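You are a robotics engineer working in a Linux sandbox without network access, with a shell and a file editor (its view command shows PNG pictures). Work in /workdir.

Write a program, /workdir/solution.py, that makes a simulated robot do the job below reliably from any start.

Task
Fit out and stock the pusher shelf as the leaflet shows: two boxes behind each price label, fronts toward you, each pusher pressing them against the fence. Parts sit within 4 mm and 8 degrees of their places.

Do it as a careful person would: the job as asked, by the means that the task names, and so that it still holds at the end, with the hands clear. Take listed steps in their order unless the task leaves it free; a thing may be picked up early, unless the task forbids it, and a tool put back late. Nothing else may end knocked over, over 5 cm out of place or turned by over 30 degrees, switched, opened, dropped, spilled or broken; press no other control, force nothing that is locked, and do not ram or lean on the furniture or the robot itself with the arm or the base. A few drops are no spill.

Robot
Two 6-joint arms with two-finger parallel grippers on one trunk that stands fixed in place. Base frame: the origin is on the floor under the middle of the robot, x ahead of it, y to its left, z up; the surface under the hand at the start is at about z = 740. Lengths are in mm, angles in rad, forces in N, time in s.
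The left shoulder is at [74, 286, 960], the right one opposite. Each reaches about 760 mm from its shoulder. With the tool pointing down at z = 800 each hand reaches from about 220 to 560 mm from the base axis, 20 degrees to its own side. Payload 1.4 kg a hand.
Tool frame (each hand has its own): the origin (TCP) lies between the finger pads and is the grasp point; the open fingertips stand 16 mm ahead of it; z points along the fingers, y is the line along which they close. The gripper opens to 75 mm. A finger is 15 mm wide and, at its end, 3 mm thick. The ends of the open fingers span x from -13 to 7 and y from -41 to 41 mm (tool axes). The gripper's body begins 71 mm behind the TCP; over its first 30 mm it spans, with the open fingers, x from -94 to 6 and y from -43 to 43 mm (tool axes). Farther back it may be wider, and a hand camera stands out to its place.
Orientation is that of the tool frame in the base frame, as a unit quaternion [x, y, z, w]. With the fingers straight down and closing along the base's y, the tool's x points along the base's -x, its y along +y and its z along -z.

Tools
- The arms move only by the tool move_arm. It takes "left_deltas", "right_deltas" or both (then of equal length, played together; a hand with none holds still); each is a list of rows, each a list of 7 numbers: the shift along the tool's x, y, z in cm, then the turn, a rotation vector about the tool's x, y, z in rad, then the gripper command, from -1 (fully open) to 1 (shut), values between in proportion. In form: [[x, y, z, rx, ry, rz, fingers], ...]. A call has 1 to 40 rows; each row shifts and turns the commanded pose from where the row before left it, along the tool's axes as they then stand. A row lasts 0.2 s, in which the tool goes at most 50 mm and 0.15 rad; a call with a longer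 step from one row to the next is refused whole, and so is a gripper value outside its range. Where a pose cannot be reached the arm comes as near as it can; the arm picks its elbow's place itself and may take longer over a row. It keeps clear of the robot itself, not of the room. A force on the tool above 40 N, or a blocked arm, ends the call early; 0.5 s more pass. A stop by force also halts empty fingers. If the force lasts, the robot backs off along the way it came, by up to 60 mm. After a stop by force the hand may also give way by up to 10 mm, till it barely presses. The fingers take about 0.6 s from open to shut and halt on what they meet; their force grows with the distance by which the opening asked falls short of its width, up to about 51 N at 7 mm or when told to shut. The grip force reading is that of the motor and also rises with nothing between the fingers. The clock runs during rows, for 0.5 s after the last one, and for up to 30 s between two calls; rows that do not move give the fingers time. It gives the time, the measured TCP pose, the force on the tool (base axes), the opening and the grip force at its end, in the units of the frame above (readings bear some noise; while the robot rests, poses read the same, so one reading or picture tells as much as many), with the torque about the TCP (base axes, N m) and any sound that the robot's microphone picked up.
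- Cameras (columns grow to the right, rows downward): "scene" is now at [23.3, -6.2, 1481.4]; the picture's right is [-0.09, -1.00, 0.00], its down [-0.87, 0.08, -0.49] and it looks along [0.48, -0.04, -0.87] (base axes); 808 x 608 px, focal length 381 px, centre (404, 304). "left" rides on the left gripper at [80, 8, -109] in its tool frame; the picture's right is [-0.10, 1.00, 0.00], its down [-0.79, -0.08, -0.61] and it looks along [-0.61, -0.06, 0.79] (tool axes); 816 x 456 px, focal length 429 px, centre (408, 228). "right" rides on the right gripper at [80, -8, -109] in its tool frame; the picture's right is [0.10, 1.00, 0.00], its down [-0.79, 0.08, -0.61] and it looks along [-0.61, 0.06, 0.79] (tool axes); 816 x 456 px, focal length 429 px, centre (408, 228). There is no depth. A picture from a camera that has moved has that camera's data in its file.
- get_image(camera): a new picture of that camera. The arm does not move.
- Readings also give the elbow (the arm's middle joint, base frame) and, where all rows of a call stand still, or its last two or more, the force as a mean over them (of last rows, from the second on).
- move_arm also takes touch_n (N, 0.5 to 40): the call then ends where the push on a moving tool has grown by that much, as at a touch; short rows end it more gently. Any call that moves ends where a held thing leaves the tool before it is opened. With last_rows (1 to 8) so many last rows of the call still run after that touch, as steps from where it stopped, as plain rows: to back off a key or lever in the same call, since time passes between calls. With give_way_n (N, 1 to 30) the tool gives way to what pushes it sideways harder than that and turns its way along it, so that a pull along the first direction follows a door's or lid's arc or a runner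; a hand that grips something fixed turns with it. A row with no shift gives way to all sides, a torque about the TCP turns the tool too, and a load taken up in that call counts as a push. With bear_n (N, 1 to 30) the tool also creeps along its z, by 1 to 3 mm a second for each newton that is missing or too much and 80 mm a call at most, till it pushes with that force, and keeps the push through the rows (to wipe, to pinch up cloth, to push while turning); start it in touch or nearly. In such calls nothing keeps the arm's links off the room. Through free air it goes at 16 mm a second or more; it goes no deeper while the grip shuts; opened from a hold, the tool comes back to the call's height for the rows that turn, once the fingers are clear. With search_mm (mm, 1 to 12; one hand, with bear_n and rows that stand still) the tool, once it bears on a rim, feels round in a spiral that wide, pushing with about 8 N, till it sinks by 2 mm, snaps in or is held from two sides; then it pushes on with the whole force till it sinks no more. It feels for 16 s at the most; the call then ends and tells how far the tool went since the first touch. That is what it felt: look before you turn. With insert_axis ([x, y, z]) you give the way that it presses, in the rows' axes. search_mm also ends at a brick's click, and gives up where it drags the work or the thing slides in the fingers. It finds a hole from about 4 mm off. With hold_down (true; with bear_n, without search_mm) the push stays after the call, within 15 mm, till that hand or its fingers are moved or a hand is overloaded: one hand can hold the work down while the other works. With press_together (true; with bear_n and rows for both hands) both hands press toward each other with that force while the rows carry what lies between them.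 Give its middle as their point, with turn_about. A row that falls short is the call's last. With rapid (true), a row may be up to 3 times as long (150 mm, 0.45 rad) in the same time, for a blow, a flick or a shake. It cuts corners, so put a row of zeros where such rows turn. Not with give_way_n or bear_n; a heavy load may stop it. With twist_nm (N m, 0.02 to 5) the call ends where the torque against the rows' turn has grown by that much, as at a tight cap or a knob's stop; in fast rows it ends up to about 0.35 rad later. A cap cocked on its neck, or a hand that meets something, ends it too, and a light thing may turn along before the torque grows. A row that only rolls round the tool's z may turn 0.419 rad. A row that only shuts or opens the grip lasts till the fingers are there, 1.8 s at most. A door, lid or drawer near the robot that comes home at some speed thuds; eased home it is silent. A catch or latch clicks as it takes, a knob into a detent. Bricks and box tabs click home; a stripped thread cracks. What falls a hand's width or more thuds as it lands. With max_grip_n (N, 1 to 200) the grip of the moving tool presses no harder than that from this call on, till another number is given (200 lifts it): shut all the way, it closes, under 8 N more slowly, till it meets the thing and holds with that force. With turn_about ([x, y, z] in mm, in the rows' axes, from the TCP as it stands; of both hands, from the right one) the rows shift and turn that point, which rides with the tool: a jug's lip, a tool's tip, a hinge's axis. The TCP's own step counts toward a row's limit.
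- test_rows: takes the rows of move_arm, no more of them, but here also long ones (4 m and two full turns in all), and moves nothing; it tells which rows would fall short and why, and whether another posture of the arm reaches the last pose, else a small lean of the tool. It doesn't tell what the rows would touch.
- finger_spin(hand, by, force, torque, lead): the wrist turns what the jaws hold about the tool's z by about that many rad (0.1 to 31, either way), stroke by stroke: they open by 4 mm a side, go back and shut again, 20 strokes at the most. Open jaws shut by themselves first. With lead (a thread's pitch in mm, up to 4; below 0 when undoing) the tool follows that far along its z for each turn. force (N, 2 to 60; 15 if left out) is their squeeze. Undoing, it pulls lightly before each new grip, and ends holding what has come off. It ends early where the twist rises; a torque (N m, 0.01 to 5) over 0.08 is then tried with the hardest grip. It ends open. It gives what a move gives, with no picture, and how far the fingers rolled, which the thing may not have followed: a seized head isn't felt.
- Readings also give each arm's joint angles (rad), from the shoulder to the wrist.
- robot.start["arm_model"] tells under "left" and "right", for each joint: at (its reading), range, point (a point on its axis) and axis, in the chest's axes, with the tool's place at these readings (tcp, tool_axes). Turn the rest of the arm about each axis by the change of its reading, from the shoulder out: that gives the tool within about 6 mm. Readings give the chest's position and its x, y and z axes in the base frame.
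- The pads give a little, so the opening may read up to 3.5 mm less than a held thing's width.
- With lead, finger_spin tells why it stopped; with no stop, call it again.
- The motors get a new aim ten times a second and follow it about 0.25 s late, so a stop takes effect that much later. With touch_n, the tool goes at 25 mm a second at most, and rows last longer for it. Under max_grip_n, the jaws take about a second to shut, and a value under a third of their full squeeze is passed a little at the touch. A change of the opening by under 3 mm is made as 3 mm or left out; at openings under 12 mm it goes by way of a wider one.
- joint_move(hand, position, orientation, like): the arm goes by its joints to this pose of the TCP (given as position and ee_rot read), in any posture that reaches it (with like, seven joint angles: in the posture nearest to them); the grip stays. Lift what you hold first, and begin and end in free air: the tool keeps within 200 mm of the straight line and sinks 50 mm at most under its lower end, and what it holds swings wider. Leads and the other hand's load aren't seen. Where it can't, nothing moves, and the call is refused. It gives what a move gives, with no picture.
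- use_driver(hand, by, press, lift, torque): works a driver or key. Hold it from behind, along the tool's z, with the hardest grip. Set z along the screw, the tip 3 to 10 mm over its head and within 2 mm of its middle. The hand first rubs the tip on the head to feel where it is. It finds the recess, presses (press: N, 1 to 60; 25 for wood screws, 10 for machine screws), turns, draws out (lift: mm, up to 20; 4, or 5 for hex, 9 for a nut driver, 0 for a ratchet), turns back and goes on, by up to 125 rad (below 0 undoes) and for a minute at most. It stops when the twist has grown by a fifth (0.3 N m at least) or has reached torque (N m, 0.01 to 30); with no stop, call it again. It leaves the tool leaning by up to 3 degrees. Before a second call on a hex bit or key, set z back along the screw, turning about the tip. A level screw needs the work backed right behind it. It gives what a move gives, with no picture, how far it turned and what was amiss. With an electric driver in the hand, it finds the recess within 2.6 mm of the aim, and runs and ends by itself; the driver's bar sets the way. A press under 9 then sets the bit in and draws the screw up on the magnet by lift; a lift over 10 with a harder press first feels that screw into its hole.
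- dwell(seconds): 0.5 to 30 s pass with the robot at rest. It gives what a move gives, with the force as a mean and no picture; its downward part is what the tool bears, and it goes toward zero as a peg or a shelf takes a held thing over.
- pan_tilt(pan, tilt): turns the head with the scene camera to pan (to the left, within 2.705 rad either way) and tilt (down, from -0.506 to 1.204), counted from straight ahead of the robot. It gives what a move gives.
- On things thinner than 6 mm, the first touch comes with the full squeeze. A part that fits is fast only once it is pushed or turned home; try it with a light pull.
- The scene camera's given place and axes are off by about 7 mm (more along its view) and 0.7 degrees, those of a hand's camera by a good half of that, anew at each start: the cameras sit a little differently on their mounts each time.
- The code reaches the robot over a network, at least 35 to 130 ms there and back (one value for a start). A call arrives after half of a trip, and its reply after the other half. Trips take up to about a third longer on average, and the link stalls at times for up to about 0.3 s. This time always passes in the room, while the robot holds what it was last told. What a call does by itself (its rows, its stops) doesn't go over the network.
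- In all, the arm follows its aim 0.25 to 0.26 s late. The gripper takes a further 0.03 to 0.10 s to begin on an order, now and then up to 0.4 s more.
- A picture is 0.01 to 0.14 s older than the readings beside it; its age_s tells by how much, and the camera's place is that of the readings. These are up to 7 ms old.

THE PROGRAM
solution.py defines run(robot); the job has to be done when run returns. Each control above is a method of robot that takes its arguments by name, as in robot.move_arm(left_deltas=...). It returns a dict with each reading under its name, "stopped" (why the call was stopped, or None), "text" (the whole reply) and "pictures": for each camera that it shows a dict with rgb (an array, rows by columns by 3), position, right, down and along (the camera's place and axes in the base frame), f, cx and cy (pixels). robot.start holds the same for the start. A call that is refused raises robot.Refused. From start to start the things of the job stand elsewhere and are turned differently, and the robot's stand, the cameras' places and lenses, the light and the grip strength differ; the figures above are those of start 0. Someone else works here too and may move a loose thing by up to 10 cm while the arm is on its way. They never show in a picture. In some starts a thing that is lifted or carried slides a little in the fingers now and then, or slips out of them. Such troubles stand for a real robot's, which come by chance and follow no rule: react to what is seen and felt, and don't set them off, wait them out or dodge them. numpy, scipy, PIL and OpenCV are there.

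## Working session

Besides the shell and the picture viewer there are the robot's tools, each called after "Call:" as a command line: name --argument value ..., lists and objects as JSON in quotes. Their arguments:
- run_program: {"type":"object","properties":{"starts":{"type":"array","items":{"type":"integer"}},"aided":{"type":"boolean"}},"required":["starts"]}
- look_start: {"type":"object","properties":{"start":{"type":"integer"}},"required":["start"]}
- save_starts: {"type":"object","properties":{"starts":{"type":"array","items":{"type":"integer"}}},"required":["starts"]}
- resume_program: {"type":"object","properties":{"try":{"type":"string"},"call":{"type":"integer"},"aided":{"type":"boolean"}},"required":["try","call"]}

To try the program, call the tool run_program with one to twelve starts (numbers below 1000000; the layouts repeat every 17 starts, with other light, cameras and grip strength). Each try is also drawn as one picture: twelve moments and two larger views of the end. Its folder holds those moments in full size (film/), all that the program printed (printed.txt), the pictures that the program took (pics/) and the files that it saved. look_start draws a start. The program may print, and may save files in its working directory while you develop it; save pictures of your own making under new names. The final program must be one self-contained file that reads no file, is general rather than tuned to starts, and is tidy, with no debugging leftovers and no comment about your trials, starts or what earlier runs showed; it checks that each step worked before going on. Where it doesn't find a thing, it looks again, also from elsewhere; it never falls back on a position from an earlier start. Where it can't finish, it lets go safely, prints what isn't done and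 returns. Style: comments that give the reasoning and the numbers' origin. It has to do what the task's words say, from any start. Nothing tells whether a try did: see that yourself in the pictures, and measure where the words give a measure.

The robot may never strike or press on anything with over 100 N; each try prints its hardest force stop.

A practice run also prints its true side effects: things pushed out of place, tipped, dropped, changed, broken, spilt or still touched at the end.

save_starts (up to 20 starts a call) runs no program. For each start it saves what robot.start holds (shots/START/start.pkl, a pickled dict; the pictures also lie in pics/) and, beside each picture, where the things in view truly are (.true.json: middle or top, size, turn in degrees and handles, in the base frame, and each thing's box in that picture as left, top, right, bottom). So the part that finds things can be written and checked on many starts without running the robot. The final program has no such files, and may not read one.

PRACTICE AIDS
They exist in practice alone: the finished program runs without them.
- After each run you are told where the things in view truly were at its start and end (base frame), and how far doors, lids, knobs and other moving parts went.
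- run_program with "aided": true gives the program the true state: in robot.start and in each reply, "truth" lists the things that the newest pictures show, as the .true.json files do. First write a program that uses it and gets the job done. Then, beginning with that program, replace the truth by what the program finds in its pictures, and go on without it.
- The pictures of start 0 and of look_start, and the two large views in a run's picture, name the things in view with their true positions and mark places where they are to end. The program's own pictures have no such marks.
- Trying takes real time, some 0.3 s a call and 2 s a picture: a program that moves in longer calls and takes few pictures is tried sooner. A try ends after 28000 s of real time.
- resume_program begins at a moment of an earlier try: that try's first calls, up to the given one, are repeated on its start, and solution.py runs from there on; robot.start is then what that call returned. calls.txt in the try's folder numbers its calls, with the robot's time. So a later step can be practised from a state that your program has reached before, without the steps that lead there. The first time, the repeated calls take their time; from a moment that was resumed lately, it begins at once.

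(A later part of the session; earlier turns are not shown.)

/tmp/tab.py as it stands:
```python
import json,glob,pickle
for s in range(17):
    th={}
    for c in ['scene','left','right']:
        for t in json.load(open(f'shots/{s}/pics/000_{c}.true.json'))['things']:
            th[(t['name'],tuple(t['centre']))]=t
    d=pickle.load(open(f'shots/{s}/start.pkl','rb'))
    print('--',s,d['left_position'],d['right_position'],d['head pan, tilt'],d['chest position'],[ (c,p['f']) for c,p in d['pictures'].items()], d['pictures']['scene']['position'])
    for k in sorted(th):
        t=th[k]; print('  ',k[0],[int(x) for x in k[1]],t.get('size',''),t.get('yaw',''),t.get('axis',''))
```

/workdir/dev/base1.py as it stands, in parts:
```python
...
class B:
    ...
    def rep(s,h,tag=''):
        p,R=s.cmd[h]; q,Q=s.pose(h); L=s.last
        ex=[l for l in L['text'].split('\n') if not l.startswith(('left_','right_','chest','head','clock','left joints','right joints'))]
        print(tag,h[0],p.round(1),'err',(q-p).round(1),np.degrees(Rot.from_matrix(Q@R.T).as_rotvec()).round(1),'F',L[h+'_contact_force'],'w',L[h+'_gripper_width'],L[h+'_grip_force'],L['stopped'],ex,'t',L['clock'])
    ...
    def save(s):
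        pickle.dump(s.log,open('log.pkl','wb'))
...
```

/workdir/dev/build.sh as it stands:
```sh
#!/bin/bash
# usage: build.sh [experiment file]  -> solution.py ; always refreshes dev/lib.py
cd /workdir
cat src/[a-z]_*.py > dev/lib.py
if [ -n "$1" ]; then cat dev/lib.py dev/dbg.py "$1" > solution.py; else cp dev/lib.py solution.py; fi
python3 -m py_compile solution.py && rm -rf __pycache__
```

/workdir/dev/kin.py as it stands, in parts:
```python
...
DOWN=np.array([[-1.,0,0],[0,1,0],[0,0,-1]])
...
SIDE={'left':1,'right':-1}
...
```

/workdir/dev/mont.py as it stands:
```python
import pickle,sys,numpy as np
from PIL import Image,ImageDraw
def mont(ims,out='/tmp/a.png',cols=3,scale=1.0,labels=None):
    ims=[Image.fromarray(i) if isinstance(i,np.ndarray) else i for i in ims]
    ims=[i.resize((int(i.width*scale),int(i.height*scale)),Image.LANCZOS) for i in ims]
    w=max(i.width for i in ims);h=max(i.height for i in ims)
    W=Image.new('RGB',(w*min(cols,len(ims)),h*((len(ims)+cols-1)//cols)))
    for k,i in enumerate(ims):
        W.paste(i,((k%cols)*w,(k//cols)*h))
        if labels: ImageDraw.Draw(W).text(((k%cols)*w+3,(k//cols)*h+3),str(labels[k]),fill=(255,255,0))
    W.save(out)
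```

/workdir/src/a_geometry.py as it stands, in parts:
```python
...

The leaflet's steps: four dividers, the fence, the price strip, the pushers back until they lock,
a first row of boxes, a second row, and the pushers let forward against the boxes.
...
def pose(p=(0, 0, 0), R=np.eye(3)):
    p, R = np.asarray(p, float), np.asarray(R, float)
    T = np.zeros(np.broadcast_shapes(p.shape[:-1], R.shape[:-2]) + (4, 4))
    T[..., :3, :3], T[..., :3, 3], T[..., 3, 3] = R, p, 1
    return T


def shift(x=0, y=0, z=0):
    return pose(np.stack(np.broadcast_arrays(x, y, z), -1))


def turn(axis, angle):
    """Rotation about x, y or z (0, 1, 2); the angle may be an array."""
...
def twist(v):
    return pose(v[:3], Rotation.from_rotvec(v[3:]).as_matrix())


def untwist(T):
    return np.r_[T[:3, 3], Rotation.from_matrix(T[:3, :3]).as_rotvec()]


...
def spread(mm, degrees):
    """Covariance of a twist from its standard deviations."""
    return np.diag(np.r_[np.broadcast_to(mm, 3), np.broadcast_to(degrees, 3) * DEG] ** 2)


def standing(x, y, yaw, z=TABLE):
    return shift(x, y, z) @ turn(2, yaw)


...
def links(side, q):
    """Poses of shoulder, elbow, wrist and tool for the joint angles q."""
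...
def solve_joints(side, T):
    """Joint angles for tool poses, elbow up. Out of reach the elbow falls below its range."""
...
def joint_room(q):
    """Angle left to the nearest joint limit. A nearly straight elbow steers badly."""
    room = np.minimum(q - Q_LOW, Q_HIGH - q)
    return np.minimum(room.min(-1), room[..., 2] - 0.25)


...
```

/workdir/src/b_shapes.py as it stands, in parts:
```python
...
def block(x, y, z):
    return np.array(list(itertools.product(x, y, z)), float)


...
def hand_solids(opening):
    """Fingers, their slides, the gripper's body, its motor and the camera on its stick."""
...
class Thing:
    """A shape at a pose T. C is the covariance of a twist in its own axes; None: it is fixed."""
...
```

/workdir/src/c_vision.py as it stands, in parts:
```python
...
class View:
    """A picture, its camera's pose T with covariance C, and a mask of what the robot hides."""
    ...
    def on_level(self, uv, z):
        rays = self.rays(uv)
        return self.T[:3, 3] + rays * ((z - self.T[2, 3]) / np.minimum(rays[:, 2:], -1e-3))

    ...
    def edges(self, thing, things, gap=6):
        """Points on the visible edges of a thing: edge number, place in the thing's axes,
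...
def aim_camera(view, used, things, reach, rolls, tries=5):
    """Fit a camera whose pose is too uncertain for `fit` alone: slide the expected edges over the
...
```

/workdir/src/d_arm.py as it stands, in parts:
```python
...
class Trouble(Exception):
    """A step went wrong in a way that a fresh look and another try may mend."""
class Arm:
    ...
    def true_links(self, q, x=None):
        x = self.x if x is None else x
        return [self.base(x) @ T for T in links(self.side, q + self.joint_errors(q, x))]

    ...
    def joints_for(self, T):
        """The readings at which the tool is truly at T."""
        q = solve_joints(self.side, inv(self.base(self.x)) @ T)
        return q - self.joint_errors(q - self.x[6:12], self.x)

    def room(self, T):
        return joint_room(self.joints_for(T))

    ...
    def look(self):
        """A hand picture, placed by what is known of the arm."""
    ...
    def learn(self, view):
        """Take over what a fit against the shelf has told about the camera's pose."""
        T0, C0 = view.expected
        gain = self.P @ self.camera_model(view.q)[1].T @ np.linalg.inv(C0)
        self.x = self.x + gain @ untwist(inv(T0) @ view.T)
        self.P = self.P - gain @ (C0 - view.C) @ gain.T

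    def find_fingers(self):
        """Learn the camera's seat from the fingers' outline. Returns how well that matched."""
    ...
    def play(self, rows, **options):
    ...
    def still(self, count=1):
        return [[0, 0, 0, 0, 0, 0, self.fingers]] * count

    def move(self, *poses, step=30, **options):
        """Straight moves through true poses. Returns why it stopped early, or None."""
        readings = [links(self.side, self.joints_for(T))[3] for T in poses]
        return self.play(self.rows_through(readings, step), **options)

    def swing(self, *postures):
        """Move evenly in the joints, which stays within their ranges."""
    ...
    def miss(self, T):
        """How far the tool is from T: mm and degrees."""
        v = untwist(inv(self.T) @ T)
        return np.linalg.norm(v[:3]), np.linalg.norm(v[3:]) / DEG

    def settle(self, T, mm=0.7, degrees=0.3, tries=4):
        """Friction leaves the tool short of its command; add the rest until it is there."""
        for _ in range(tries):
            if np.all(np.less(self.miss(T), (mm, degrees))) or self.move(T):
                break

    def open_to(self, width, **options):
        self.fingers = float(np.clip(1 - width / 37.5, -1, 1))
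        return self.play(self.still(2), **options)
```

```bash
cd /workdir; python3 /tmp/tab.py | cut -c1-110 | awk '/^--/{print $1,$2;next}{print}' | sed 's/\[[0-9.]*, [0-9.]*, [0-9.]*\] \(-\?[0-9.]*\) *$/\1/' | grep -v "middle pusher\|right pusher" | tr -d '\n' | sed 's/-- /\n/g; s/  */ /g; s/shelf divider/D/g; s/ soap box//g; s/ box//g; s/front fence/F/g; s/price strip/S/g; s/, 7[0-9][0-9]\]/]/g; s/\.0//g'; echo; cat > /tmp/v.py <<'E'
import pickle,sys
sys.path.insert(0,'/workdir/dev')
from mont import mont
L=pickle.load(open('/workdir/runs/004_start13/log.pkl','rb'))
print([ (i,l['name'],l['cam']) for i,l in enumerate(L)])
mont([L[0]['pic']['rgb']],scale=1.6)
E
python3 /tmp/v.py
```

```text
0 F [381, -72] -89 left pusher [456, 50] [1, 0, 0] plaster [431, 363] -84 plaster [555, 397] -116 S [314, -143] -95 rose [302, 168] -88 rose [491, 240] -101 D [360, -353] -80 D [427, -508] -80 D [430, -412] -87 D [461, -290] -95 tea [377, 250] -82 tea [641, 254] 92
1 F [392, 151] -87 left pusher [506, 200] [1, 0, 0] plaster [446, 546] -114 plaster [567, 565] -87 S [334, 14] 87 rose [369, 401] -62 rose [562, 401] -89 D [408, -242] -68 D [525, -135] -105 D [585, -344] -90 D [586, -219] -88 tea [470, 364] -80 tea [662, 416] -60
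2 F [296, 124] -87 left pusher [406, 150] [1, 0, 0] plaster [362, 482] -91 plaster [485, 474] -94 S [235, -26] -89 rose [269, 379] -89 rose [441, 330] -83 D [300, -256] -102 D [433, -164] -87 D [502, -287] -92 D [508, -402] -114 tea [359, 316] -88 tea [553, 352] -92
3 F [351, -8] -89 left pusher [456, 50] [1, 0, 0] plaster [411, 422] -75 plaster [530, 347] 21 S [268, 162] 90 rose [329, 241] -94 rose [525, 220] -95 D [365, -318] -98 D [379, -481] -80 D [412, -394] -86 D [545, -296] -85 tea [418, 240] -114 tea [657, 222] -121
4 F [356, -29] -86 leaflet [763, 36, 873] -91 left pusher [456, 100] [1, 0, 0] plaster [436, 406] -96 plaster [518, 384] -62 S [288, 6] -94 rose [310, 300] -89 rose [507, 260] -97 D [375, -359] -76 D [379, -295] -85 D [497, -237] -86 D [570, -402] -102 tea [429, 261] -77 tea [601, 355] -77
5 F [384, -28] -90 left pusher [506, 150] [1, 0, 0] plaster [437, 506] -78 plaster [631, 444] -91 S [323, 117] 84 rose [367, 363] -85 rose [559, 319] 91 D [432, -254] -97 D [526, -300] -90 D [566, -184] -104 D [605, -410] -96 tea [448, 318] -93 tea [670, 322] -82
6 F [371, -85] -95 left pusher [456, 0] [1, 0, 0] plaster [435, 356] -76 plaster [621, 337] -100 S [327, -62] -90 rose [356, 204] -90 rose [491, 166] -94 D [408, -548] -101 D [415, -406] -91 D [426, -339] -88 D [501, -449] -89 tea [428, 206] -90 tea [596, 205] 68
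7 F [426, -33] -92 left pusher [506, 100] [1, 0, 0] plaster [399, 421] -89 plaster [579, 429] -95 S [337, -26] 87 rose [359, 276] -76 rose [536, 297] -83 D [472, -359] -92 D [530, -443] -66 D [571, -309] -94 D [576, -231] -79 tea [445, 286] -80 tea [709, 312] -117
8 F [311, -70] -95 left pusher [406, 50] [1, 0, 0] plaster [297, 292] -67 plaster [531, 331] 66 S [263, -75] -92 rose [269, 175] 18 rose [439, 220] -82 D [385, -421] -95 D [410, -288] -76 D [415, -355] -83 D [524, -506] -95 tea [370, 235] -88 tea [552, 225] 29
9 F [316, -29] -90 left pusher [406, 100] [1, 0, 0] plaster [290, 445] -90 plaster [571, 448] -55 S [239, -61] 86 rose [271, 301] -94 rose [443, 293] 120 D [342, -354] -99 D [435, -228] -98 D [441, -289] -91 D [450, -465] -122 tea [346, 292] 94 tea [600, 311] -75
10 F [406, -99] -82 left pusher [506, 0] [1, 0, 0] plaster [469, 351] 169 plaster [562, 340] -98 S [325, -217] 88 rose [378, 149] -106 rose [552, 197] -80 D [469, -314] -94 D [494, -476] -88 D [527, -397] -72 D [559, -563] -70 tea [469, 182] -94 tea [651, 233] 94
11 F [407, 22] -85 left pusher [506, 150] [1, 0, 0] plaster [365, 475] -60 plaster [534, 455] -63 S [332, 39] -91 rose [364, 312] -105 rose [548, 319] -96 D [451, -305] -102 D [460, -208] -92 D [495, -247] -93 D [505, -381] -99 tea [455, 322] -75 tea [668, 318] -13
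12 F [319, 3] -90 left pusher [406, 100] [1, 0, 0] plaster [295, 451] -110 plaster [394, 449] 26 S [260, 17] 79 rose [262, 284] -72 rose [444, 269] -84 D [344, -434] -76 D [379, -240] -78 D [392, -305] -83 D [460, -363] -88 tea [368, 297] -97 tea [560, 371] 115
13 F [265, -46] -88 leaflet [688, -49, 873] -93 left pusher [356, 50] [1, 0, 0] plaster [210, 339] -85 plaster [282, 387] -115 S [222, -129] -88 rose [252, 217] -92 rose [384, 210] -91 D [252, -491] -92 D [413, -325] -92 D [421, -410] -105 D [423, -276] -84 tea [323, 230] -92 tea [498, 257] 2
14 F [367, 89] -94 left pusher [456, 200] [1, 0, 0] plaster [420, 527] 150 plaster [519, 520] -117 S [286, 44] 91 rose [356, 361] -95 rose [497, 391] -86 D [395, -262] -94 D [428, -197] -76 D [436, -138] -87 D [448, -340] -114 tea [420, 367] -90 tea [663, 441] 104
15 F [313, 114] -90 left pusher [406, 150] [1, 0, 0] plaster [322, 474] 159 plaster [483, 505] -101 S [267, -121] 87 rose [247, 232] -92 rose [472, 341] -84 D [311, -392] -99 D [338, -315] -89 D [444, -190] -85 D [494, -260] -94 tea [376, 320] 103 tea [558, 330] -67
16 F [422, 17] -90 plaster [460, 452] -124 plaster [619, 385] -122 S [362, -164] -80 rose [372, 252] -86 rose [540, 315] -89 D [523, -355] -105 D [556, -300] -90 D [576, -256] -91 D [577, -470] -98 tea [459, 282] 66 tea [715, 287] 87
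[(0, 'scene0', 'scene'), (1, 'v0', 'right'), (2, 'v1', 'right'), (3, 'v2', 'right'), (4, 'v3', 'right'), (5, 'v4', 'right'), (6, 'v5', 'right'), (7, 'v6', 'right'), (8, 'v7', 'right'), (9, 'v8', 'right'), (10, 'v9', 'right'), (11, 'v10', 'right'), (12, 'v11', 'right'), (13, 'v12', 'right'), (14, 'v13', 'right'), (15, 'v14', 'right'), (16, 'v15', 'right'), (17, 'v16', 'right'), (18, 'v17', 'right'), (19, 'v18', 'right'), (20, 'v19', 'right'), (21, 'v20', 'left'), (22, 'v21', 'left'), (23, 'v22', 'left'), (24, 'v23', 'left'), (25, 'v24', 'left'), (26, 'v25', 'left'), (27, 'v26', 'left'), (28, 'v27', 'left'), (29, 'v28', 'left'), (30, 'v29', 'left'), (31, 'v30', 'left')]
```

View /tmp/a.png

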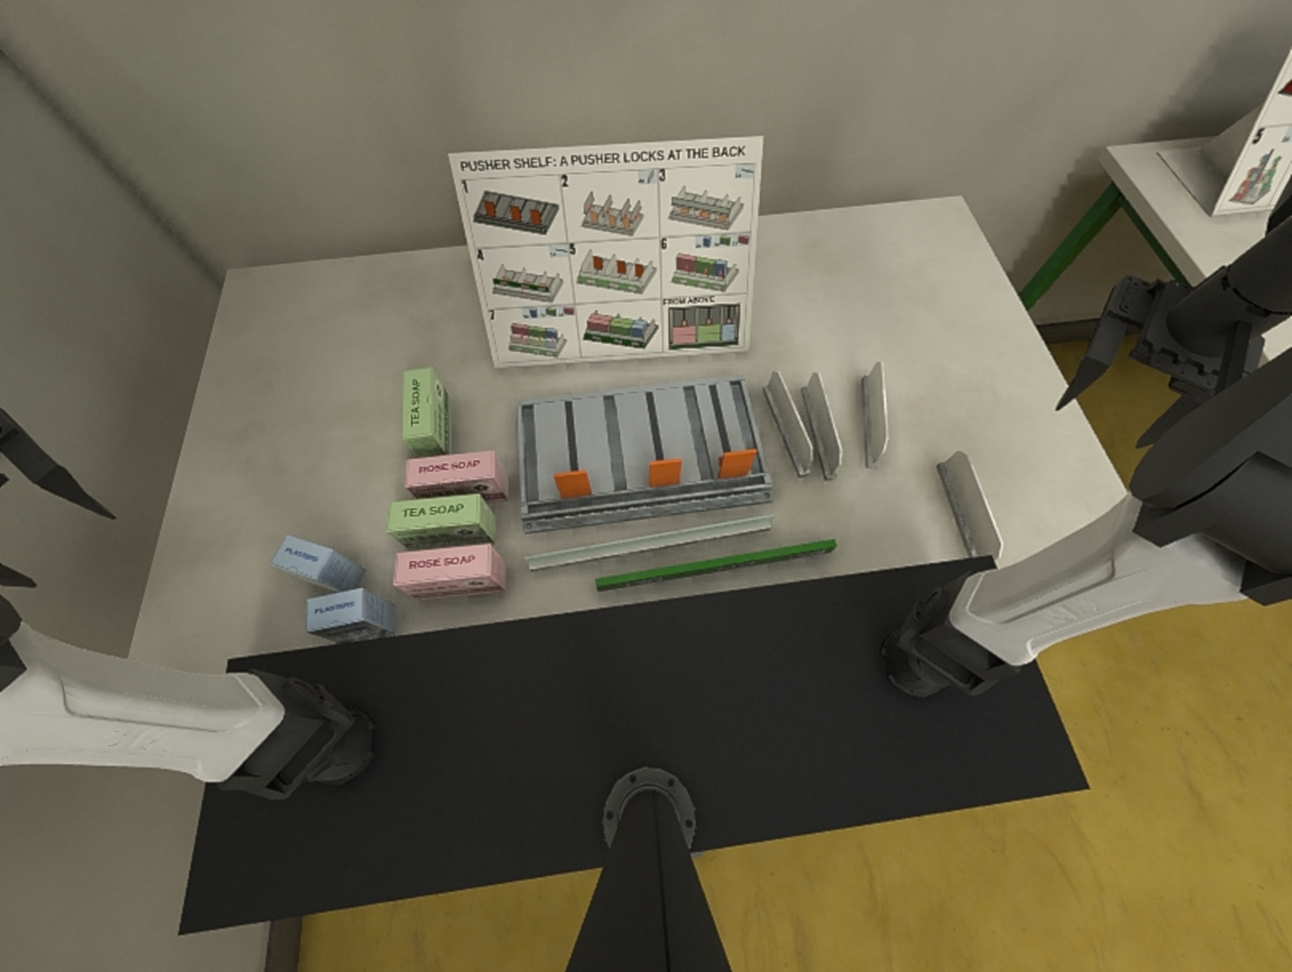

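```bash
cd /workdir; cat > dev/dbg.py <<'E'


# ================================================================== development aids
import pickle, time
from PIL import Image
np.set_printoptions(precision=2, suppress=True, linewidth=200)
KINDS = {"shelf divider": "divider", "front fence": "fence", "price strip": "strip", "rose soap box": "rose",
         "tea soap box": "tea", "plaster box": "plaster"}

def overlay(view, used, things=None, k=2, flip=False, hidden=False):
    rgb = view.rgb.copy()
    if hidden:
        rgb[view.hidden] //= 2
    im = cv2.resize(rgb, None, fx=k, fy=k, interpolation=cv2.INTER_CUBIC)
    for t in used:
        uv = view.edges(t, things or used, 4)[2]
        for u, v in uv:
            cv2.circle(im, (int(round(((u + .5) * k - .5) * 16)), int(round(((v + .5) * k - .5) * 16))), 10, (255, 0, 0), -1, cv2.LINE_AA, 4)
    return im[::-1, ::-1].copy() if flip else im

def true_things(truth):
    out = []
    for t in truth:
        if t["name"] in KINDS:
            kind = KINDS[t["name"]]
            yaw = (t["yaw"] + (90 if kind == "divider" else 0)) * DEG
            out.append(Thing(kind, standing(*t["centre"][:2], yaw, t["foot_top_z"][0])))
    return out

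def true_shelf(truth):
    for t in truth:
        for name, y in zip(("left pusher", "middle pusher", "right pusher"), (100, -26, -126)):
            if t["name"] == name:
                return standing(t["centre"][0] - t["now"], t["centre"][1] - y, 0)

def show(T):
    return np.r_[T[:3, 3], Rotation.from_matrix(T[:3, :3]).as_euler("xyz", degrees=True)].round(1)

def tw(T):
    v = untwist(T)
    return np.r_[v[:3], v[3:] / DEG].round(2)
E
dev/build.sh; cat > /tmp/t1.py <<'E'
import sys,pickle,time
sys.path.insert(0,'/workdir/dev')
exec(open('/workdir/dev/lib.py').read()+open('/workdir/dev/dbg.py').read())
from mont import mont
L=pickle.load(open('/workdir/runs/004_start13/log.pkl','rb'))
print(L[0]['truth'] if L[0]['truth'] is None else str(L[0]['truth'])[:300])
class R:
    def __init__(s): s.start=pickle.load(open('/workdir/shots/13/start.pkl','rb'))
    def get_image(s,camera): return {'pictures':{camera:s.cur['pic']}}
r=R()
shelf=Thing('shelf',standing(356,-50,0)); ps=[Thing('pusher',shelf.T@shift(y=y)) for y in LANES.values()]
fixed=[shelf]+ps
v=View(L[0]['pic']); t=time.time()
print(aim_camera(v,fixed,fixed,15,[0]),time.time()-t); print(fit(v,fixed,fixed),tw(inv(v.given)@v.T))
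ims=[]
for name in('right','left'):
    a=Arm(r,name); E=[l for l in L if l['cam']==name]
    r.cur=E[0]; t=time.time(); print('fingers',a.find_fingers(),a.x[18:21],a.x[21:]/DEG,np.sqrt(np.diag(a.P))[18:21],np.sqrt(np.diag(a.P))[21:]/DEG,time.time()-t)
    for l in E:
        r.cur=l; t=time.time(); v=a.look(); sd=np.sqrt(np.diag(v.C))
        m0=None
        if sd[3:].max()>1*DEG: m0=aim_camera(v,fixed,fixed,75,np.arange(-9,10,3))
        m,c=fit(v,fixed,fixed,(4,2.5,1.5,1,0.7))
        print(l['name'],m0,m,c,'sd',sd[:3],sd[3:]/DEG,'inn',tw(inv(v.expected[0])@v.T),round(time.time()-t,1))
        if m@c/c.sum()>0.4: a.learn(v)
        if len(ims)<4: ims.append(overlay(v,fixed,k=1,flip=True,hidden=True))
    print(a.x[:3],a.x[3:18]/DEG,a.x[18:21],a.x[21:]/DEG)
mont(ims,cols=2)
E
OMP_NUM_THREADS=1 python3 /tmp/t1.py
```

```text
[{'name': 'shelf divider', 'centre': [423.0, -276.0, 773.0], 'size': [16.0, 163.0, 66.0], 'yaw': -84.0, 'tilt': 0, 'foot_top_z': [740.0, 806.0]}, {'name': 'shelf divider', 'centre': [413.0, -325.0, 773.0], 'size': [16.0, 163.0, 66.0], 'yaw': -92.0, 'tilt': 0, 'foot_top_z': [740.0, 806.0]}, {'name': 
0.683352198045569 0.27219390869140625
(array([0.68, 0.77, 0.75, 0.65]), array([465,  23,  22,  25])) [-1.82 -1.6   8.63  0.12 -0.54 -0.58]
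fingers 0.7109372762859623 [ 6.34  0.92 -2.34] [ 0.72 -0.12  0.02] [0.67 0.41 0.33] [0.17 0.24 0.13] 0.09077215194702148
v0 0.5422709700252437 [0.55 0.5  0.59 0.53] [1000  132   98  123] sd [12.47  9.89 13.92] [3.35 3.21 3.22] inn [-4.14 -5.84 -3.67 -3.82  4.5  -2.28] 1.3
v1 None [0.5  0.49 0.52 0.46] [1439   74  158  119] sd [1.62 2.13 2.27] [0.32 0.27 0.25] inn [ 0.27 -2.08 -3.37 -0.    0.29 -0.05] 0.2
v2 None [0.47 0.6  0.57 0.53] [1190   47  202  166] sd [1.04 1.19 1.42] [0.36 0.26 0.26] inn [-0.05 -0.73  0.95 -0.29  0.11  0.12] 0.2
v3 None [0.55 0.53 0.65 0.5 ] [1271  110   33  124] sd [0.88 1.06 0.97] [0.3  0.21 0.24] inn [-0.54  0.59  1.05 -0.41  0.06  0.03] 0.2
v4 None [0.48 0.   0.58 0.6 ] [971   0 104 194] sd [0.72 0.78 0.67] [0.25 0.22 0.2 ] inn [ 0.18 -0.06  1.25 -0.15  0.2   0.34] 0.1
v5 None [0.56 0.55 0.61 0.6 ] [1081   44   84  145] sd [0.7  0.91 0.86] [0.3  0.21 0.22] inn [-0.14  1.52  1.16  0.01  0.08 -0.06] 0.2
v6 None [0.61 0.52 0.56 0.48] [884  73 132  88] sd [0.66 0.73 0.7 ] [0.2  0.18 0.19] inn [ 0.5   0.32 -0.81  0.03 -0.12 -0.01] 0.1
v7 None [0.59 0.52 0.43 0.55] [635  97 145 104] sd [0.67 0.68 0.66] [0.2  0.18 0.17] inn [ 0.66  0.4   0.18 -0.01 -0.02  0.15] 0.1
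v8 None [0.54 0.   0.   0.49] [745   0   0 218] sd [0.59 0.64 0.66] [0.18 0.18 0.17] inn [ 0.19  1.    0.84 -0.18  0.13  0.03] 0.1
v9 None [0.66 0.   0.47 0.  ] [693   0 103   0] sd [0.59 0.64 0.63] [0.17 0.16 0.16] inn [ 0.13 -0.07 -0.5  -0.03  0.23 -0.14] 0.1
v10 None [0.61 0.   0.   0.  ] [558   0   0   0] sd [0.6  0.61 0.59] [0.17 0.17 0.16] inn [-0.4  -0.08 -0.76  0.02  0.14 -0.04] 0.1
v11 None [0.46 0.52 0.53 0.57] [1641  121   83  152] sd [0.59 0.61 0.6 ] [0.17 0.17 0.17] inn [-0.9   0.02  0.38  0.13 -0.18  0.08] 0.2
v12 None [0.54 0.51 0.49 0.47] [1190   83  111   89] sd [0.59 0.63 0.64] [0.19 0.17 0.18] inn [-0.45 -0.29  0.56 -0.12 -0.02  0.07] 0.2
v13 None [0.57 0.5  0.   0.  ] [716 218   0   0] sd [0.57 0.61 0.6 ] [0.17 0.16 0.16] inn [ 0.23 -0.18 -1.09  0.05  0.19 -0.15] 0.1
v14 None [0.64 0.   0.61 0.53] [408   0  23 111] sd [0.59 0.62 0.6 ] [0.18 0.17 0.16] inn [-0.    0.6   0.5  -0.02  0.01 -0.01] 0.1
v15 None [0.59 0.   0.72 0.56] [597   0  13 187] sd [0.56 0.57 0.56] [0.16 0.17 0.17] inn [-1.44  0.09 -0.32 -0.05 -0.07  0.05] 0.1
v16 None [0. 0. 0. 0.] [0 0 0 0] sd [0.7  0.75 0.73] [0.26 0.18 0.19] inn [0. 0. 0. 0. 0. 0.] 0.0
v17 None [0. 0. 0. 0.] [0 0 0 0] sd [0.66 0.71 0.77] [0.25 0.18 0.21] inn [0. 0. 0. 0. 0. 0.] 0.0
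v18 None [0.62 0.   0.   0.58] [258   0   0  15] sd [0.67 0.69 0.8 ] [0.18 0.22 0.18] inn [-0.4   0.18  0.21 -0.14 -0.14 -0.  ] 0.0
v19 None [0.62 0.   0.   0.5 ] [554   0   0  81] sd [0.56 0.61 0.63] [0.17 0.17 0.17] inn [ 0.09 -0.17 -0.25  0.03  0.03  0.22] 0.1
[-12.05   1.94   1.09] [-0.02 -0.61 -0.04 -0.1  -0.41 -0.14 -3.17 -0.62 -4.65  0.    0.08  0.11  1.15  1.5   0.  ] [ 5.71  0.71 -1.69] [ 0.45 -0.01 -0.02]
fingers 0.67417128927058 [-2.15 -1.52  1.52] [0.49 0.41 0.18] [0.67 0.42 0.34] [0.19 0.24 0.13] 0.056191205978393555
v20 0.5269670512622243 [0.51 0.63 0.57 0.  ] [1315  120  129    0] sd [12.12 10.08 13.08] [3.37 3.19 3.21] inn [-2.57 -0.22 -1.04 -2.25  0.19 -1.42] 1.0
v21 None [0.48 0.61 0.6  0.  ] [1066  181  137    0] sd [1.58 1.37 1.9 ] [0.35 0.34 0.32] inn [-0.24 -0.17  0.23 -0.13 -0.28 -0.14] 0.1
v22 None [0.61 0.67 0.65 0.65] [1224   93  114  110] sd [1.05 1.27 0.99] [0.31 0.3  0.31] inn [-0.13 -0.31  1.06 -0.24 -0.06  0.1 ] 0.2
v23 None [0.49 0.6  0.59 0.  ] [869 180  52   0] sd [0.75 0.83 0.69] [0.26 0.23 0.21] inn [ 0.08  0.22  1.06 -0.03 -0.22 -0.18] 0.1
v24 None [0.54 0.6  0.6  0.59] [1008  157   83   44] sd [0.8  0.85 0.73] [0.26 0.2  0.25] inn [ 0.39  0.75  1.06 -0.14 -0.09 -0.01] 0.1
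v25 None [0.55 0.53 0.   0.  ] [677 206   0   0] sd [1.03 0.92 0.84] [0.2  0.21 0.19] inn [ 0.49  0.69 -0.6  -0.17  0.04 -0.07] 0.1
v26 None [0.66 0.47 0.57 0.59] [776 222 147  99] sd [0.62 0.62 0.59] [0.19 0.17 0.17] inn [-0.1  -0.01 -0.47  0.17  0.13 -0.05] 0.1
v27 None [0.57 0.53 0.66 0.7 ] [1296  103  117   21] sd [0.67 0.83 0.72] [0.2  0.19 0.23] inn [ 0.09 -0.88  0.5  -0.01  0.1   0.12] 0.2
v28 None [0.51 0.6  0.   0.  ] [613 150   0   0] sd [0.65 0.67 0.66] [0.18 0.19 0.18] inn [ 0.14  0.11  0.08 -0.01 -0.13 -0.05] 0.1
v29 None [0.53 0.61 0.   0.  ] [396  56   0   0] sd [0.86 0.79 0.77] [0.21 0.23 0.2 ] inn [-0.05  0.04  0.16  0.    0.    0.07] 0.1
v30 None [0. 0. 0. 0.] [0 0 0 0] sd [0.66 0.75 1.06] [0.22 0.16 0.17] inn [0. 0. 0. 0. 0. 0.] 0.0
[-3.07 -0.87  1.05] [ 0.02 -1.05  0.1  -0.24  0.15  0.31 -1.72 -0.3   0.9   0.    0.05  0.1   0.85  1.1   0.  ] [-1.64 -1.77  1.79] [0.34 0.29 0.2 ]/tmp/t1.py:25: RuntimeWarning: invalid value encountered in scalar divide
  if m@c/c.sum()>0.4: a.learn(v)
```

```bash
cd /workdir; cat > /tmp/t2.py <<'E'
import sys,pickle,time
sys.path.insert(0,'/workdir/dev')
exec(open('/workdir/dev/lib.py').read()+open('/workdir/dev/dbg.py').read())
L=pickle.load(open('/workdir/runs/004_start13/log.pkl','rb'))
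shelf=Thing('shelf',standing(356,-50,0)); ps=[Thing('pusher',shelf.T@shift(y=y)) for y in LANES.values()]
fixed=[shelf]+ps
v=View(L[0]['pic']); aim_camera(v,fixed,fixed,15,[0]); fit(v,fixed,fixed)
P=lambda *p: np.array(p,float)/1.6
for z in (870,893): print('plate',z,v.on_level(P((228,659),(993,556),(180,934),(1087,787),(650,815),(335,745),(920,650)),z))
print('table',v.on_level(P((228,269),(961,197),(133,650),(1130,490)),740))
print('leaflet bottom',v.on_level(P((494,366),(749,352)),742),'top',v.on_level(P((449,154),(763,137)),1005))
# table front edge in start 0
import json
from mont import mont
ims=[np.array(Image.open(f'/workdir/shots/{s}/pics/000_scene.png').convert('RGB')) for s in (1,5,10,14,2,16)]
mont(ims,cols=3,scale=0.75,labels=(1,5,10,14,2,16))
E
OMP_NUM_THREADS=1 python3 /tmp/t2.py
```

```text
plate 870 [[ 159.16  423.39  870.  ]
 [ 157.74 -425.36  870.  ]
 [ -76.01  421.57  870.  ]
 [ -75.62 -421.85  870.  ]
 [ -42.17   -1.29  870.  ]
 [  59.43  301.78  870.  ]
 [  68.93 -306.83  870.  ]]
plate 893 [[ 153.92  406.82  893.  ]
 [ 152.56 -409.36  893.  ]
 [ -72.22  405.07  893.  ]
 [ -71.85 -405.98  893.  ]
 [ -39.68   -1.56  893.  ]
 [  58.02  289.88  893.  ]
 [  67.15 -295.38  893.  ]]
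table [[ 897.17  646.06  740.  ]
 [ 894.82 -747.98  740.  ]
 [ 217.2   642.2   740.  ]
 [ 256.08 -755.14  740.  ]]
leaflet bottom [[ 608.98  167.26  742.  ]
 [ 579.26 -254.74  742.  ]] top [[ 752.06  156.67 1005.  ]
 [ 728.17 -261.38 1005.  ]]
```

View /tmp/a.png

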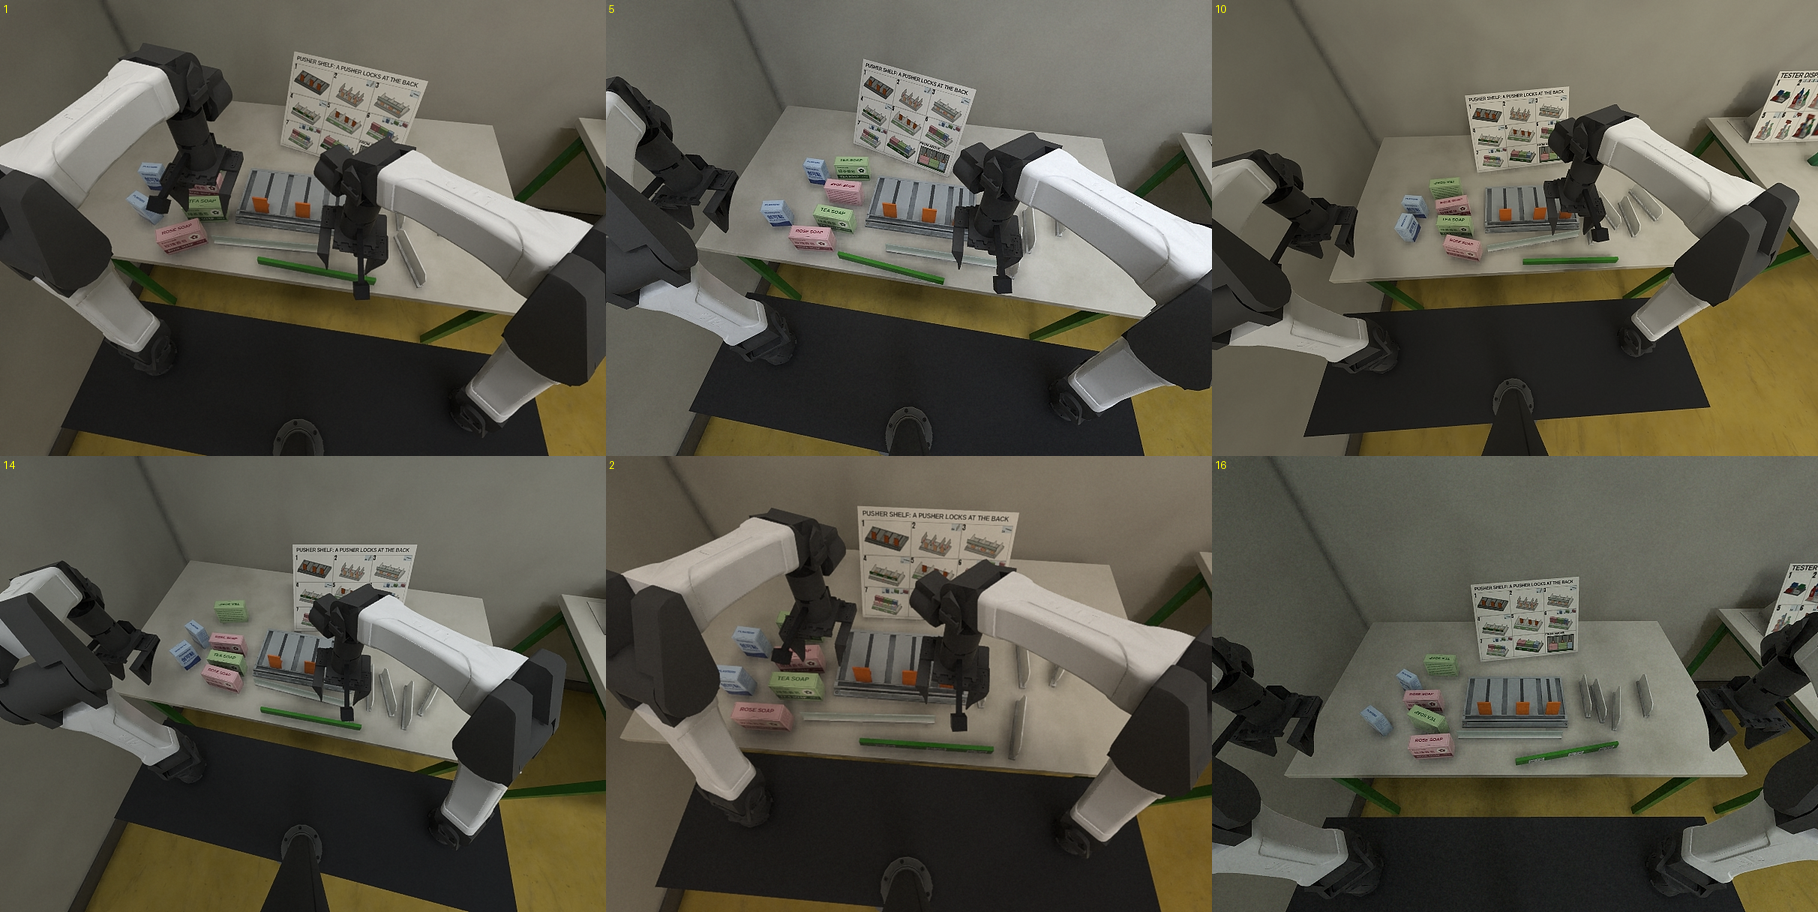

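```bash
cd /workdir; cat > src/e_planning.py <<'E'


# ------------------------------------------------------------------ room to move

def skin(solids, gap=7):
    """Points along the edges of eight-cornered solids, and more thinly over their faces."""
    points = []
    for corners in solids:
        cube = corners.reshape(2, 2, 2, 3)
        counts = [int(np.linalg.norm(np.diff(cube, axis=k), axis=-1).max() / gap) + 1 for k in range(3)]
        index = np.indices(np.add(counts, 1)).reshape(3, -1).T
        outer = ((index == 0) | (index == counts)).sum(1)
        share = (index / counts)[(outer > 1) | ((outer == 1) & ((index % 3 == 0).sum(1) > 1))]
        weights = np.stack([1 - share, share], -1)
        points.append(np.einsum("ni,nj,nk,ijkc->nc", *weights.swapaxes(0, 1), cube))
    return np.vstack(points)


def hand_points(opening):
    return skin(hand_solids(opening))


def own_points(kind):
    return skin([block(*zip(s.min(0), s.max(0))) for s in SHAPES[kind].solids])


def solids_of(things):
    return [put(t.T, s) for t in things for s in t.shape.solids]


class Relief:
    """Heights of solids that stand on the table, grown by a clearance. What is clear of them
    can also rise straight up."""

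    CELL, CORNER, CELLS = 2.0, np.array([-400, -1000]), np.array([750, 1000])

    def __init__(self, solids, clearance):
        height = np.full(self.CELLS, TABLE, np.float32)
        for corners in sorted(solids, key=lambda c: c[:, 2].max()):
            outline = ((corners[:, :2] - self.CORNER) / self.CELL)[:, ::-1].round().astype(np.int32)
            cv2.fillConvexPoly(height, cv2.convexHull(outline), float(corners[:, 2].max()))
        size = 2 * round(clearance / self.CELL) + 1
        self.height = cv2.dilate(height, cv2.getStructuringElement(cv2.MORPH_ELLIPSE, (size, size)))

    def gap(self, T, points):
        """For each pose, how high the lowest of its points stays above the relief."""
        P = points @ np.swapaxes(T[..., :3, :3], -1, -2) + T[..., None, :3, 3]
        at = ((P[..., :2] - self.CORNER) / self.CELL + 0.5).astype(int).clip(0, self.CELLS - 1)
        return (P[..., 2] - self.height[at[..., 0], at[..., 1]]).min(-1)


def surroundings(shelf):
    """The robot's own stand, and all the room in which the leaflet leans behind the shelf."""
    stand = [block((-80, 160), (-425, 425), (TABLE, 895)), block((-80, 0), (-45, 45), (TABLE, 1500))]
    stand += [block((0, 125), (300 * s - 60, 300 * s + 60), (TABLE, 1000)) for s in (-1, 1)]
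    ramp = [block((172 + 15 * k, 420), (-255, 255), (0, 27 * k + 27)) for k in range(10)]
    return stand + [put(shelf.T, s) for s in ramp]


def detours(arm, q):
    """Postures above q by which a move can leave it or come to it."""
    T = links(arm.side, q)[3]
    out = T[:3, 3] * [1, 1, 0] - [60, 300 * arm.side, 0]
    out /= np.linalg.norm(out)
    found = [q]
    for up in (40, 90, 160):
        for back in (0, 15, 35, 60, 100, -40):
            raised = solve_joints(arm.side, pose(np.array([0, 0, up]) - back * out) @ T)
            if joint_room(raised) > 0.03:
                found.append(raised)
                break
    return found + [q - [0, angle, 0, 0, 0, 0] for angle in (0.2, 0.45)]


def route(arm, goal, points, tight, wide):
    """Postures that take the points of hand and load to the goal posture, or None. Only near its
    two ends may the way come closer to things than the wide relief allows."""
    ends = [arm.true_links(q)[3] for q in (arm.q, goal)]

    def clear(a, b):
        q = a + (b - a) * np.linspace(0, 1, int(np.abs(b - a).sum() / 0.03) + 2)[:, None]
        T = arm.true_links(q)[3]
        far = np.minimum(*(np.abs((T - end)[:, :2]).dot([150, 150, 150, 1]).max(1) for end in ends)) > 25
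        return (tight.gap(T, points) > 1).all() and (wide.gap(T[far], points) > 15).all()

    starts = [q for q in detours(arm, arm.q) if clear(arm.q, q)]
    goals = [q for q in detours(arm, goal) if clear(q, goal)]
    for a, b in sorted(itertools.product(starts, goals),
                       key=lambda p: np.linalg.norm(np.diff([arm.q, *p, goal], axis=0), axis=1).sum()):
        for middle in ([], [(a + b) / 2 - [0, 0.3, 0, 0, 0, 0]]):
            way = [a] + middle + [b]
            if all(map(clear, way, way[1:])):
                return [q for q, last in zip(way + [goal], [arm.q] + way) if q is not last]
    return None


def looks_at(arm, target, distances):
    """Reachable tool poses whose camera has the target in the part of its picture that the
    fingers leave free."""
    ray = arm.mount[:3, :3] @ [0, -0.27, 0.96]
    T = np.array([pose(target) @ turn(2, yaw * DEG) @ turn(1, -tilt * DEG) @ turn(0, roll * DEG) @ DOWN
                  @ pose(-arm.mount[:3, 3] - distance * ray)
                  for yaw in range(-180, 180, 20) for tilt in (-20, 0, 15, 30)
                  for roll in (-30, -15, 0, 15, 30) for distance in distances])
    return T[arm.room(T) > 0.1]
E
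cat >> dev/dbg.py <<'E'

class Lab:
    """Aided test bench."""
    def __init__(s, robot, names=("right", "left")):
        s.robot = robot; s.n = 0
        s.arms = {n: Arm(robot, n) for n in SIDE}
        for a in s.arms.values():
            s.park(a, False)
        s.see()
        s.shelf = Thing("shelf", true_shelf(s.truth))
        s.pushers = [Thing("pusher", s.shelf.T @ shift(y=y)) for y in LANES.values()]
        for p in s.pushers:
            for t in s.truth:
                if "pusher" in t["name"] and abs(t["centre"][1] - p.T[1, 3]) < 5: p.T = p.T @ shift(t["now"])
        s.loose = true_things(s.truth)
        for n in names:
            s.calibrate(s.arms[n])
            if n != names[-1]: s.park(s.arms[n])
    @property
    def fixed(s): return [s.shelf] + s.pushers
    @property
    def things(s): return s.fixed + s.loose
    def see(s, cam="scene"):
        r = s.robot.get_image(camera=cam); s.truth = r.get("truth"); s.view = View(r["pictures"][cam]); return s.view
    def true(s, thing, cam="scene"):
        s.see(cam)
        c = [t for t in s.truth if KINDS.get(t["name"]) == thing.kind or thing.kind == "pusher" and "pusher" in t["name"]]
        if not c: return None
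        t = min(c, key=lambda t: np.linalg.norm(np.array(t["centre"][:2]) - thing.T[:2, 3]))
        return {k: v for k, v in t.items() if k in ("centre", "yaw", "tilt", "foot_top_z", "now")}
    def park(s, a, planned=True):
        T = shift(250, 480 * a.side, 1020) @ turn(2, a.side * 45 * DEG) @ DOWN
        return s.go(a, T) if planned else a.swing(a.joints_for(T))
    def go(s, a, T):
        solids = solids_of([t for t in s.things if t is not a.held]) + surroundings(s.shelf)
        pts = hand_points(a.opening)
        if a.held is not None: pts = np.vstack([pts, put(a.grip, own_points(a.held.kind))])
        way = route(a, a.joints_for(T), pts, Relief(solids, 2), Relief(solids, 16))
        if way is None: raise Trouble("no route")
        r = a.swing(*way)
        if r or a.miss(T)[0] > 8: print("go", len(way), r, a.miss(T), s.said(a))
    def said(s, a):
        return [l for l in a.text.split("\n") if not l.startswith(("left_", "right_", "chest", "head", "clock", "left joints", "right joints"))]
    def rep(s, a, tag, T=None):
        print(tag, "off", None if T is None else tw(inv(T) @ (a.T if a.held is None else a.held.T)), "F", a.force, "w", a.opening, a.stopped, s.said(a))
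    def keep(s, view, used, name):
        s.n += 1; Image.fromarray(overlay(view, used, s.things, k=1, flip=view.size[1] < 500)).save(f"o{s.n:02d}_{name}.jpg", quality=92)
    def sight(s, a, free=(), name=None, widths=(4, 2.5, 1.5, 1, 0.7)):
        v = a.look(); used = s.fixed + list(free)
        if np.sqrt(np.diag(v.C))[3:].max() > DEG: aim_camera(v, s.fixed, s.things, 75, np.arange(-9, 10, 3))
        T0 = [t.T for t in free]
        m, c = fit(v, used, s.things, widths)
        print(" look", name, m, c, "inn", tw(inv(v.expected[0]) @ v.T), [tw(inv(T) @ t.T) for T, t in zip(T0, free)])
        if c[0] > 100 and m[0] > 0.35: a.learn(v)
        if a.held is not None: a.held.T = a.T @ a.grip
        if name: s.keep(v, used, name)
        return v
    def calibrate(s, a, count=5):
        a.open_to(75)
        solids = solids_of(s.things) + surroundings(s.shelf)
        T = looks_at(a, put(s.shelf.T, np.array([40, 60 * a.side, 20])), (280, 340))
        T = T[Relief(solids, 40).gap(T, hand_points(75)[::3]) > 50]
        q = a.joints_for(T); far = -np.linalg.norm(q - np.median(q, 0), axis=1); seen = []
        for k in range(count):
            i = far.argmax(); seen.append(q[i]); far = np.min([np.linalg.norm(q - p, axis=1) for p in seen], 0)
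            s.go(a, T[i])
            if k == 0: print(a.name, "fingers", a.find_fingers())
            s.sight(a)
        print(a.name, a.x[:3], a.x[3:18] / DEG, a.x[18:21], a.x[21:] / DEG)

def grasp(s, z, tilt=0, flip=0, lean=0):
    return shift(s, 0, z) @ turn(2, flip * np.pi) @ turn(0, lean * DEG) @ turn(1, -tilt * DEG) @ DOWN
E
cat > dev/e1.py <<'E'
def run(robot):
    L = Lab(robot, ("right",)); a = L.arms["right"]
    ds = sorted([t for t in L.loose if t.kind == "divider"], key=lambda t: -t.T[1, 3])
    for k, (d, y) in enumerate(zip(ds, (37, -89, -163))):
        G = grasp(0, 46, 10)
        a.open_to(30)
        L.go(a, shift(z=90) @ d.T @ G)
        d.C = spread((3, 3, 0), (0, 0, 2)); L.sight(a, [d], "pre")
        a.move(shift(z=45) @ d.T @ G); L.sight(a, [d], "pre2"); d.C = None
        print(a.move(d.T @ G, step=15)); a.settle(d.T @ G); L.rep(a, "at grasp", d.T @ G)
        a.open_to(0); a.play(a.still(2)); L.rep(a, "shut", d.T @ G)
        v = untwist(inv(G) @ inv(d.T) @ a.T); v[[1, 3, 5]] = 0
        a.held, a.grip = d, inv(G @ twist(v))
        a.move(shift(z=60) @ a.T); L.rep(a, "lifted"); print(show(d.T), L.true(d))
        goal = L.shelf.T @ shift(POCKET_X, y, FLOOR)
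        L.go(a, shift(z=50) @ goal @ inv(a.grip)); L.sight(a, name="hover")
        a.move(shift(z=18) @ goal @ inv(a.grip), step=15); L.sight(a, name="low")
        a.settle(shift(z=16) @ goal @ inv(a.grip), 0.4, 0.15); L.rep(a, "above", goal); print(L.true(d))
        a.move(shift(z=-3) @ goal @ inv(a.grip), step=5, touch_n=8); L.rep(a, "down", goal); print(L.true(d))
        if k == 0: a.play(a.still(5), bear_n=15, search_mm=4, insert_axis=list(a.T[2, :3] * -1))
        else: a.move(shift(z=-3) @ goal @ inv(a.grip), step=2, touch_n=20)
        L.rep(a, "pressed", goal); print(L.true(d))
        a.held = None; a.open_to(30); a.move(shift(z=70) @ a.T); print("goal", show(goal), L.true(d))
E
dev/build.sh dev/e1.py
```

```text
(no output)
```

Call:
run_program --starts '[13]' --aided true

```text
start 13: the program ran to its end; ended at 138 s after 104 calls; force stops 0; side effects: none; picture: runs/007_start13/film.png
truly, at the start (base frame, mm): shelf divider middle [423.0, -276.0, 773.0], turned -84.0 degrees; shelf divider middle [413.0, -325.0, 773.0], turned -92.0 degrees; shelf divider middle [421.0, -410.0, 773.0], turned -105.0 degrees; shelf divider middle [252.0, -491.0, 773.0], turned -92.0 degrees; front fence middle [265.0, -46.0, 763.0], turned -88.0 degrees; rose soap box middle [252.0, 217.0, 781.0], turned -92.0 degrees; rose soap box middle [384.0, 210.0, 781.0], turned -91.0 degrees; tea soap box middle [323.0, 230.0, 781.0], turned -92.0 degrees; tea soap box middle [498.0, 257.0, 781.0], turned 2.0 degrees; plaster box middle [210.0, 339.0, 785.0], turned -85.0 degrees; plaster box middle [282.0, 387.0, 785.0], turned -115.0 degrees; price strip middle [222.0, -129.0, 755.0], turned -88.0 degrees; right pusher middle [356.0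, -176.0, 788.0], slid to -0.0 (shut 0.0, open 135.0); left pusher middle [356.0, 50.0, 788.0], slid to -0.0 (shut 0.0, open 135.0); middle pusher middle [356.0, -76.0, 788.0], slid to -0.0 (shut 0.0, open 135.0); leaflet middle [688.0, -49.0, 873.0], turned -93.0 degrees
truly, at the end (base frame, mm): shelf divider middle [441.0, -13.0, 789.0], turned -90.0 degrees; shelf divider middle [434.0, -139.0, 789.0], turned -90.0 degrees; shelf divider middle [435.0, -213.0, 789.0], turned -90.0 degrees; front fence middle [265.0, -46.0, 763.0], turned -88.0 degrees; rose soap box middle [252.0, 217.0, 781.0], turned -92.0 degrees; rose soap box middle [384.0, 210.0, 781.0], turned -91.0 degrees; tea soap box middle [323.0, 230.0, 781.0], turned -92.0 degrees; tea soap box middle [498.0, 257.0, 781.0], turned 2.0 degrees; plaster box middle [210.0, 339.0, 785.0], turned -85.0 degrees; plaster box middle [282.0, 387.0, 785.0], turned -115.0 degrees; price strip middle [222.0, -129.0, 755.0], turned -88.0 degrees; right pusher middle [356.0, -176.0, 788.0], slid to -0.0 (shut 0.0, open 135.0); middle pusher middle [356.0, -76.0, 788.0], slid to -0.0 (shut 0.0, open 135.0); left pusher middle [356.0, 50.0, 788.0], slid to -0.0 (shut 0.0, open 135.0); leaflet middle [688.0, -49.0, 873.0], turned -93.0 degrees
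truly, parts that move: right pusher slides from 0 (shut) to 135 (open) mm: -0 at the start, -0 to -0 on the way, -0 at the end; left pusher slides from 0 (shut) to 135 (open) mm: -0 at the start, -0 to -0 on the way, -0 at the end; middle pusher slides from 0 (shut) to 135 (open) mm: -0 at the start, -0 to -0 on the way, -0 at the end
changed by as much as was asked; the commanded pose now lies on the row's line, as far along as the tool got ["stopped in row 4 (right hand): the force on the tool changed by as much as was asked; the commanded pose now lies on the row's line, as far along as the tool got"]
{'centre': [435.0, -139.0, 794.0], 'yaw': -90.0, 'tilt': 1, 'foot_top_z': [759.0, 828.0]}
pressed off [ 4.47  1.61  9.51  0.19 -1.22  0.13] F [ 0.6 -0.8  4.6] w 2.1 None []
{'centre': [435.0, -139.0, 793.0], 'yaw': -90.0, 'tilt': 1, 'foot_top_z': [758.0, 828.0]}
goal [ 429.8 -139.   750.     0.     0.     0. ] {'centre': [434.0, -139.0, 789.0], 'yaw': -90.0, 'tilt': 4, 'foot_top_z': [750.0, 828.0]}
 look pre [0.45 0.   0.   0.   0.61] [166   0   0   0 149] inn [-0.18 -0.12 -0.06  0.02 -0.08 -0.1 ] [array([-0.78,  0.66,  0.  ,  0.  ,  0.  ,  0.12])]
 look pre2 [0.44 0.   0.   0.   0.68] [121   0   0   0 202] inn [-0.02 -0.26  0.07 -0.03  0.04 -0.07] [array([-0.08, -0.17, -0.  , -0.  ,  0.  ,  0.09])]
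None
at grasp off [ 0.28  0.16 -0.17  0.06  0.18 -0.  ] F [-1.2 -0.1 -0.4] w 30.1 None []
shut off [ 0.34  0.33 -0.61  0.05  0.47  0.  ] F [-1.7  0.8 -0.2] w 2.1 None []
lifted off None F [ 6.5 -1.5 -1.4] w 2.1 None []
[ 420.4 -409.4  799.1   -0.     0.   -14.9] {'centre': [421.0, -410.0, 832.0], 'yaw': -105.0, 'tilt': 0, 'foot_top_z': [799.0, 866.0]}
 look hover [0.75 0.   0.37 0.  ] [335   0   1   0] inn [ 0.01 -0.22  0.06  0.03  0.07  0.05] []
 look low [0.68 0.   0.63 0.6 ] [370   0  18  31] inn [-0.83 -0.1   0.39 -0.07 -0.09  0.12] []
above off [-0.6  -0.47 15.   -0.12 -0.01 -0.01] F [ 2.4  0.5 -1.9] w 2.1 None []
{'centre': [430.0, -215.0, 798.0], 'yaw': -90.0, 'tilt': 0, 'foot_top_z': [765.0, 831.0]}
down off [ 3.67 -0.15 10.81  0.11 -0.77 -0.23] F [2.  0.5 0.8] w 2.1 stopped in row 4 (right hand): the force on the tool changed by as much as was asked; the commanded pose now lies on the row's line, as far along as the tool got ["stopped in row 4 (right hand): the force on the tool changed by as much as was asked; the commanded pose now lies on the row's line, as far along as the tool got"]
{'centre': [434.0, -213.0, 794.0], 'yaw': -90.0, 'tilt': 1, 'foot_top_z': [760.0, 828.0]}
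pressed off [ 3.61  0.86 10.05  0.09 -0.95 -0.01] F [-0.6 -0.3  7.2] w 2.1 None []
{'centre': [434.0, -213.0, 794.0], 'yaw': -90.0, 'tilt': 1, 'foot_top_z': [759.0, 828.0]}
goal [ 429.8 -213.   750.     0.     0.     0. ] {'centre': [435.0, -213.0, 789.0], 'yaw': -90.0, 'tilt': 4, 'foot_top_z': [750.0, 828.0]}
```

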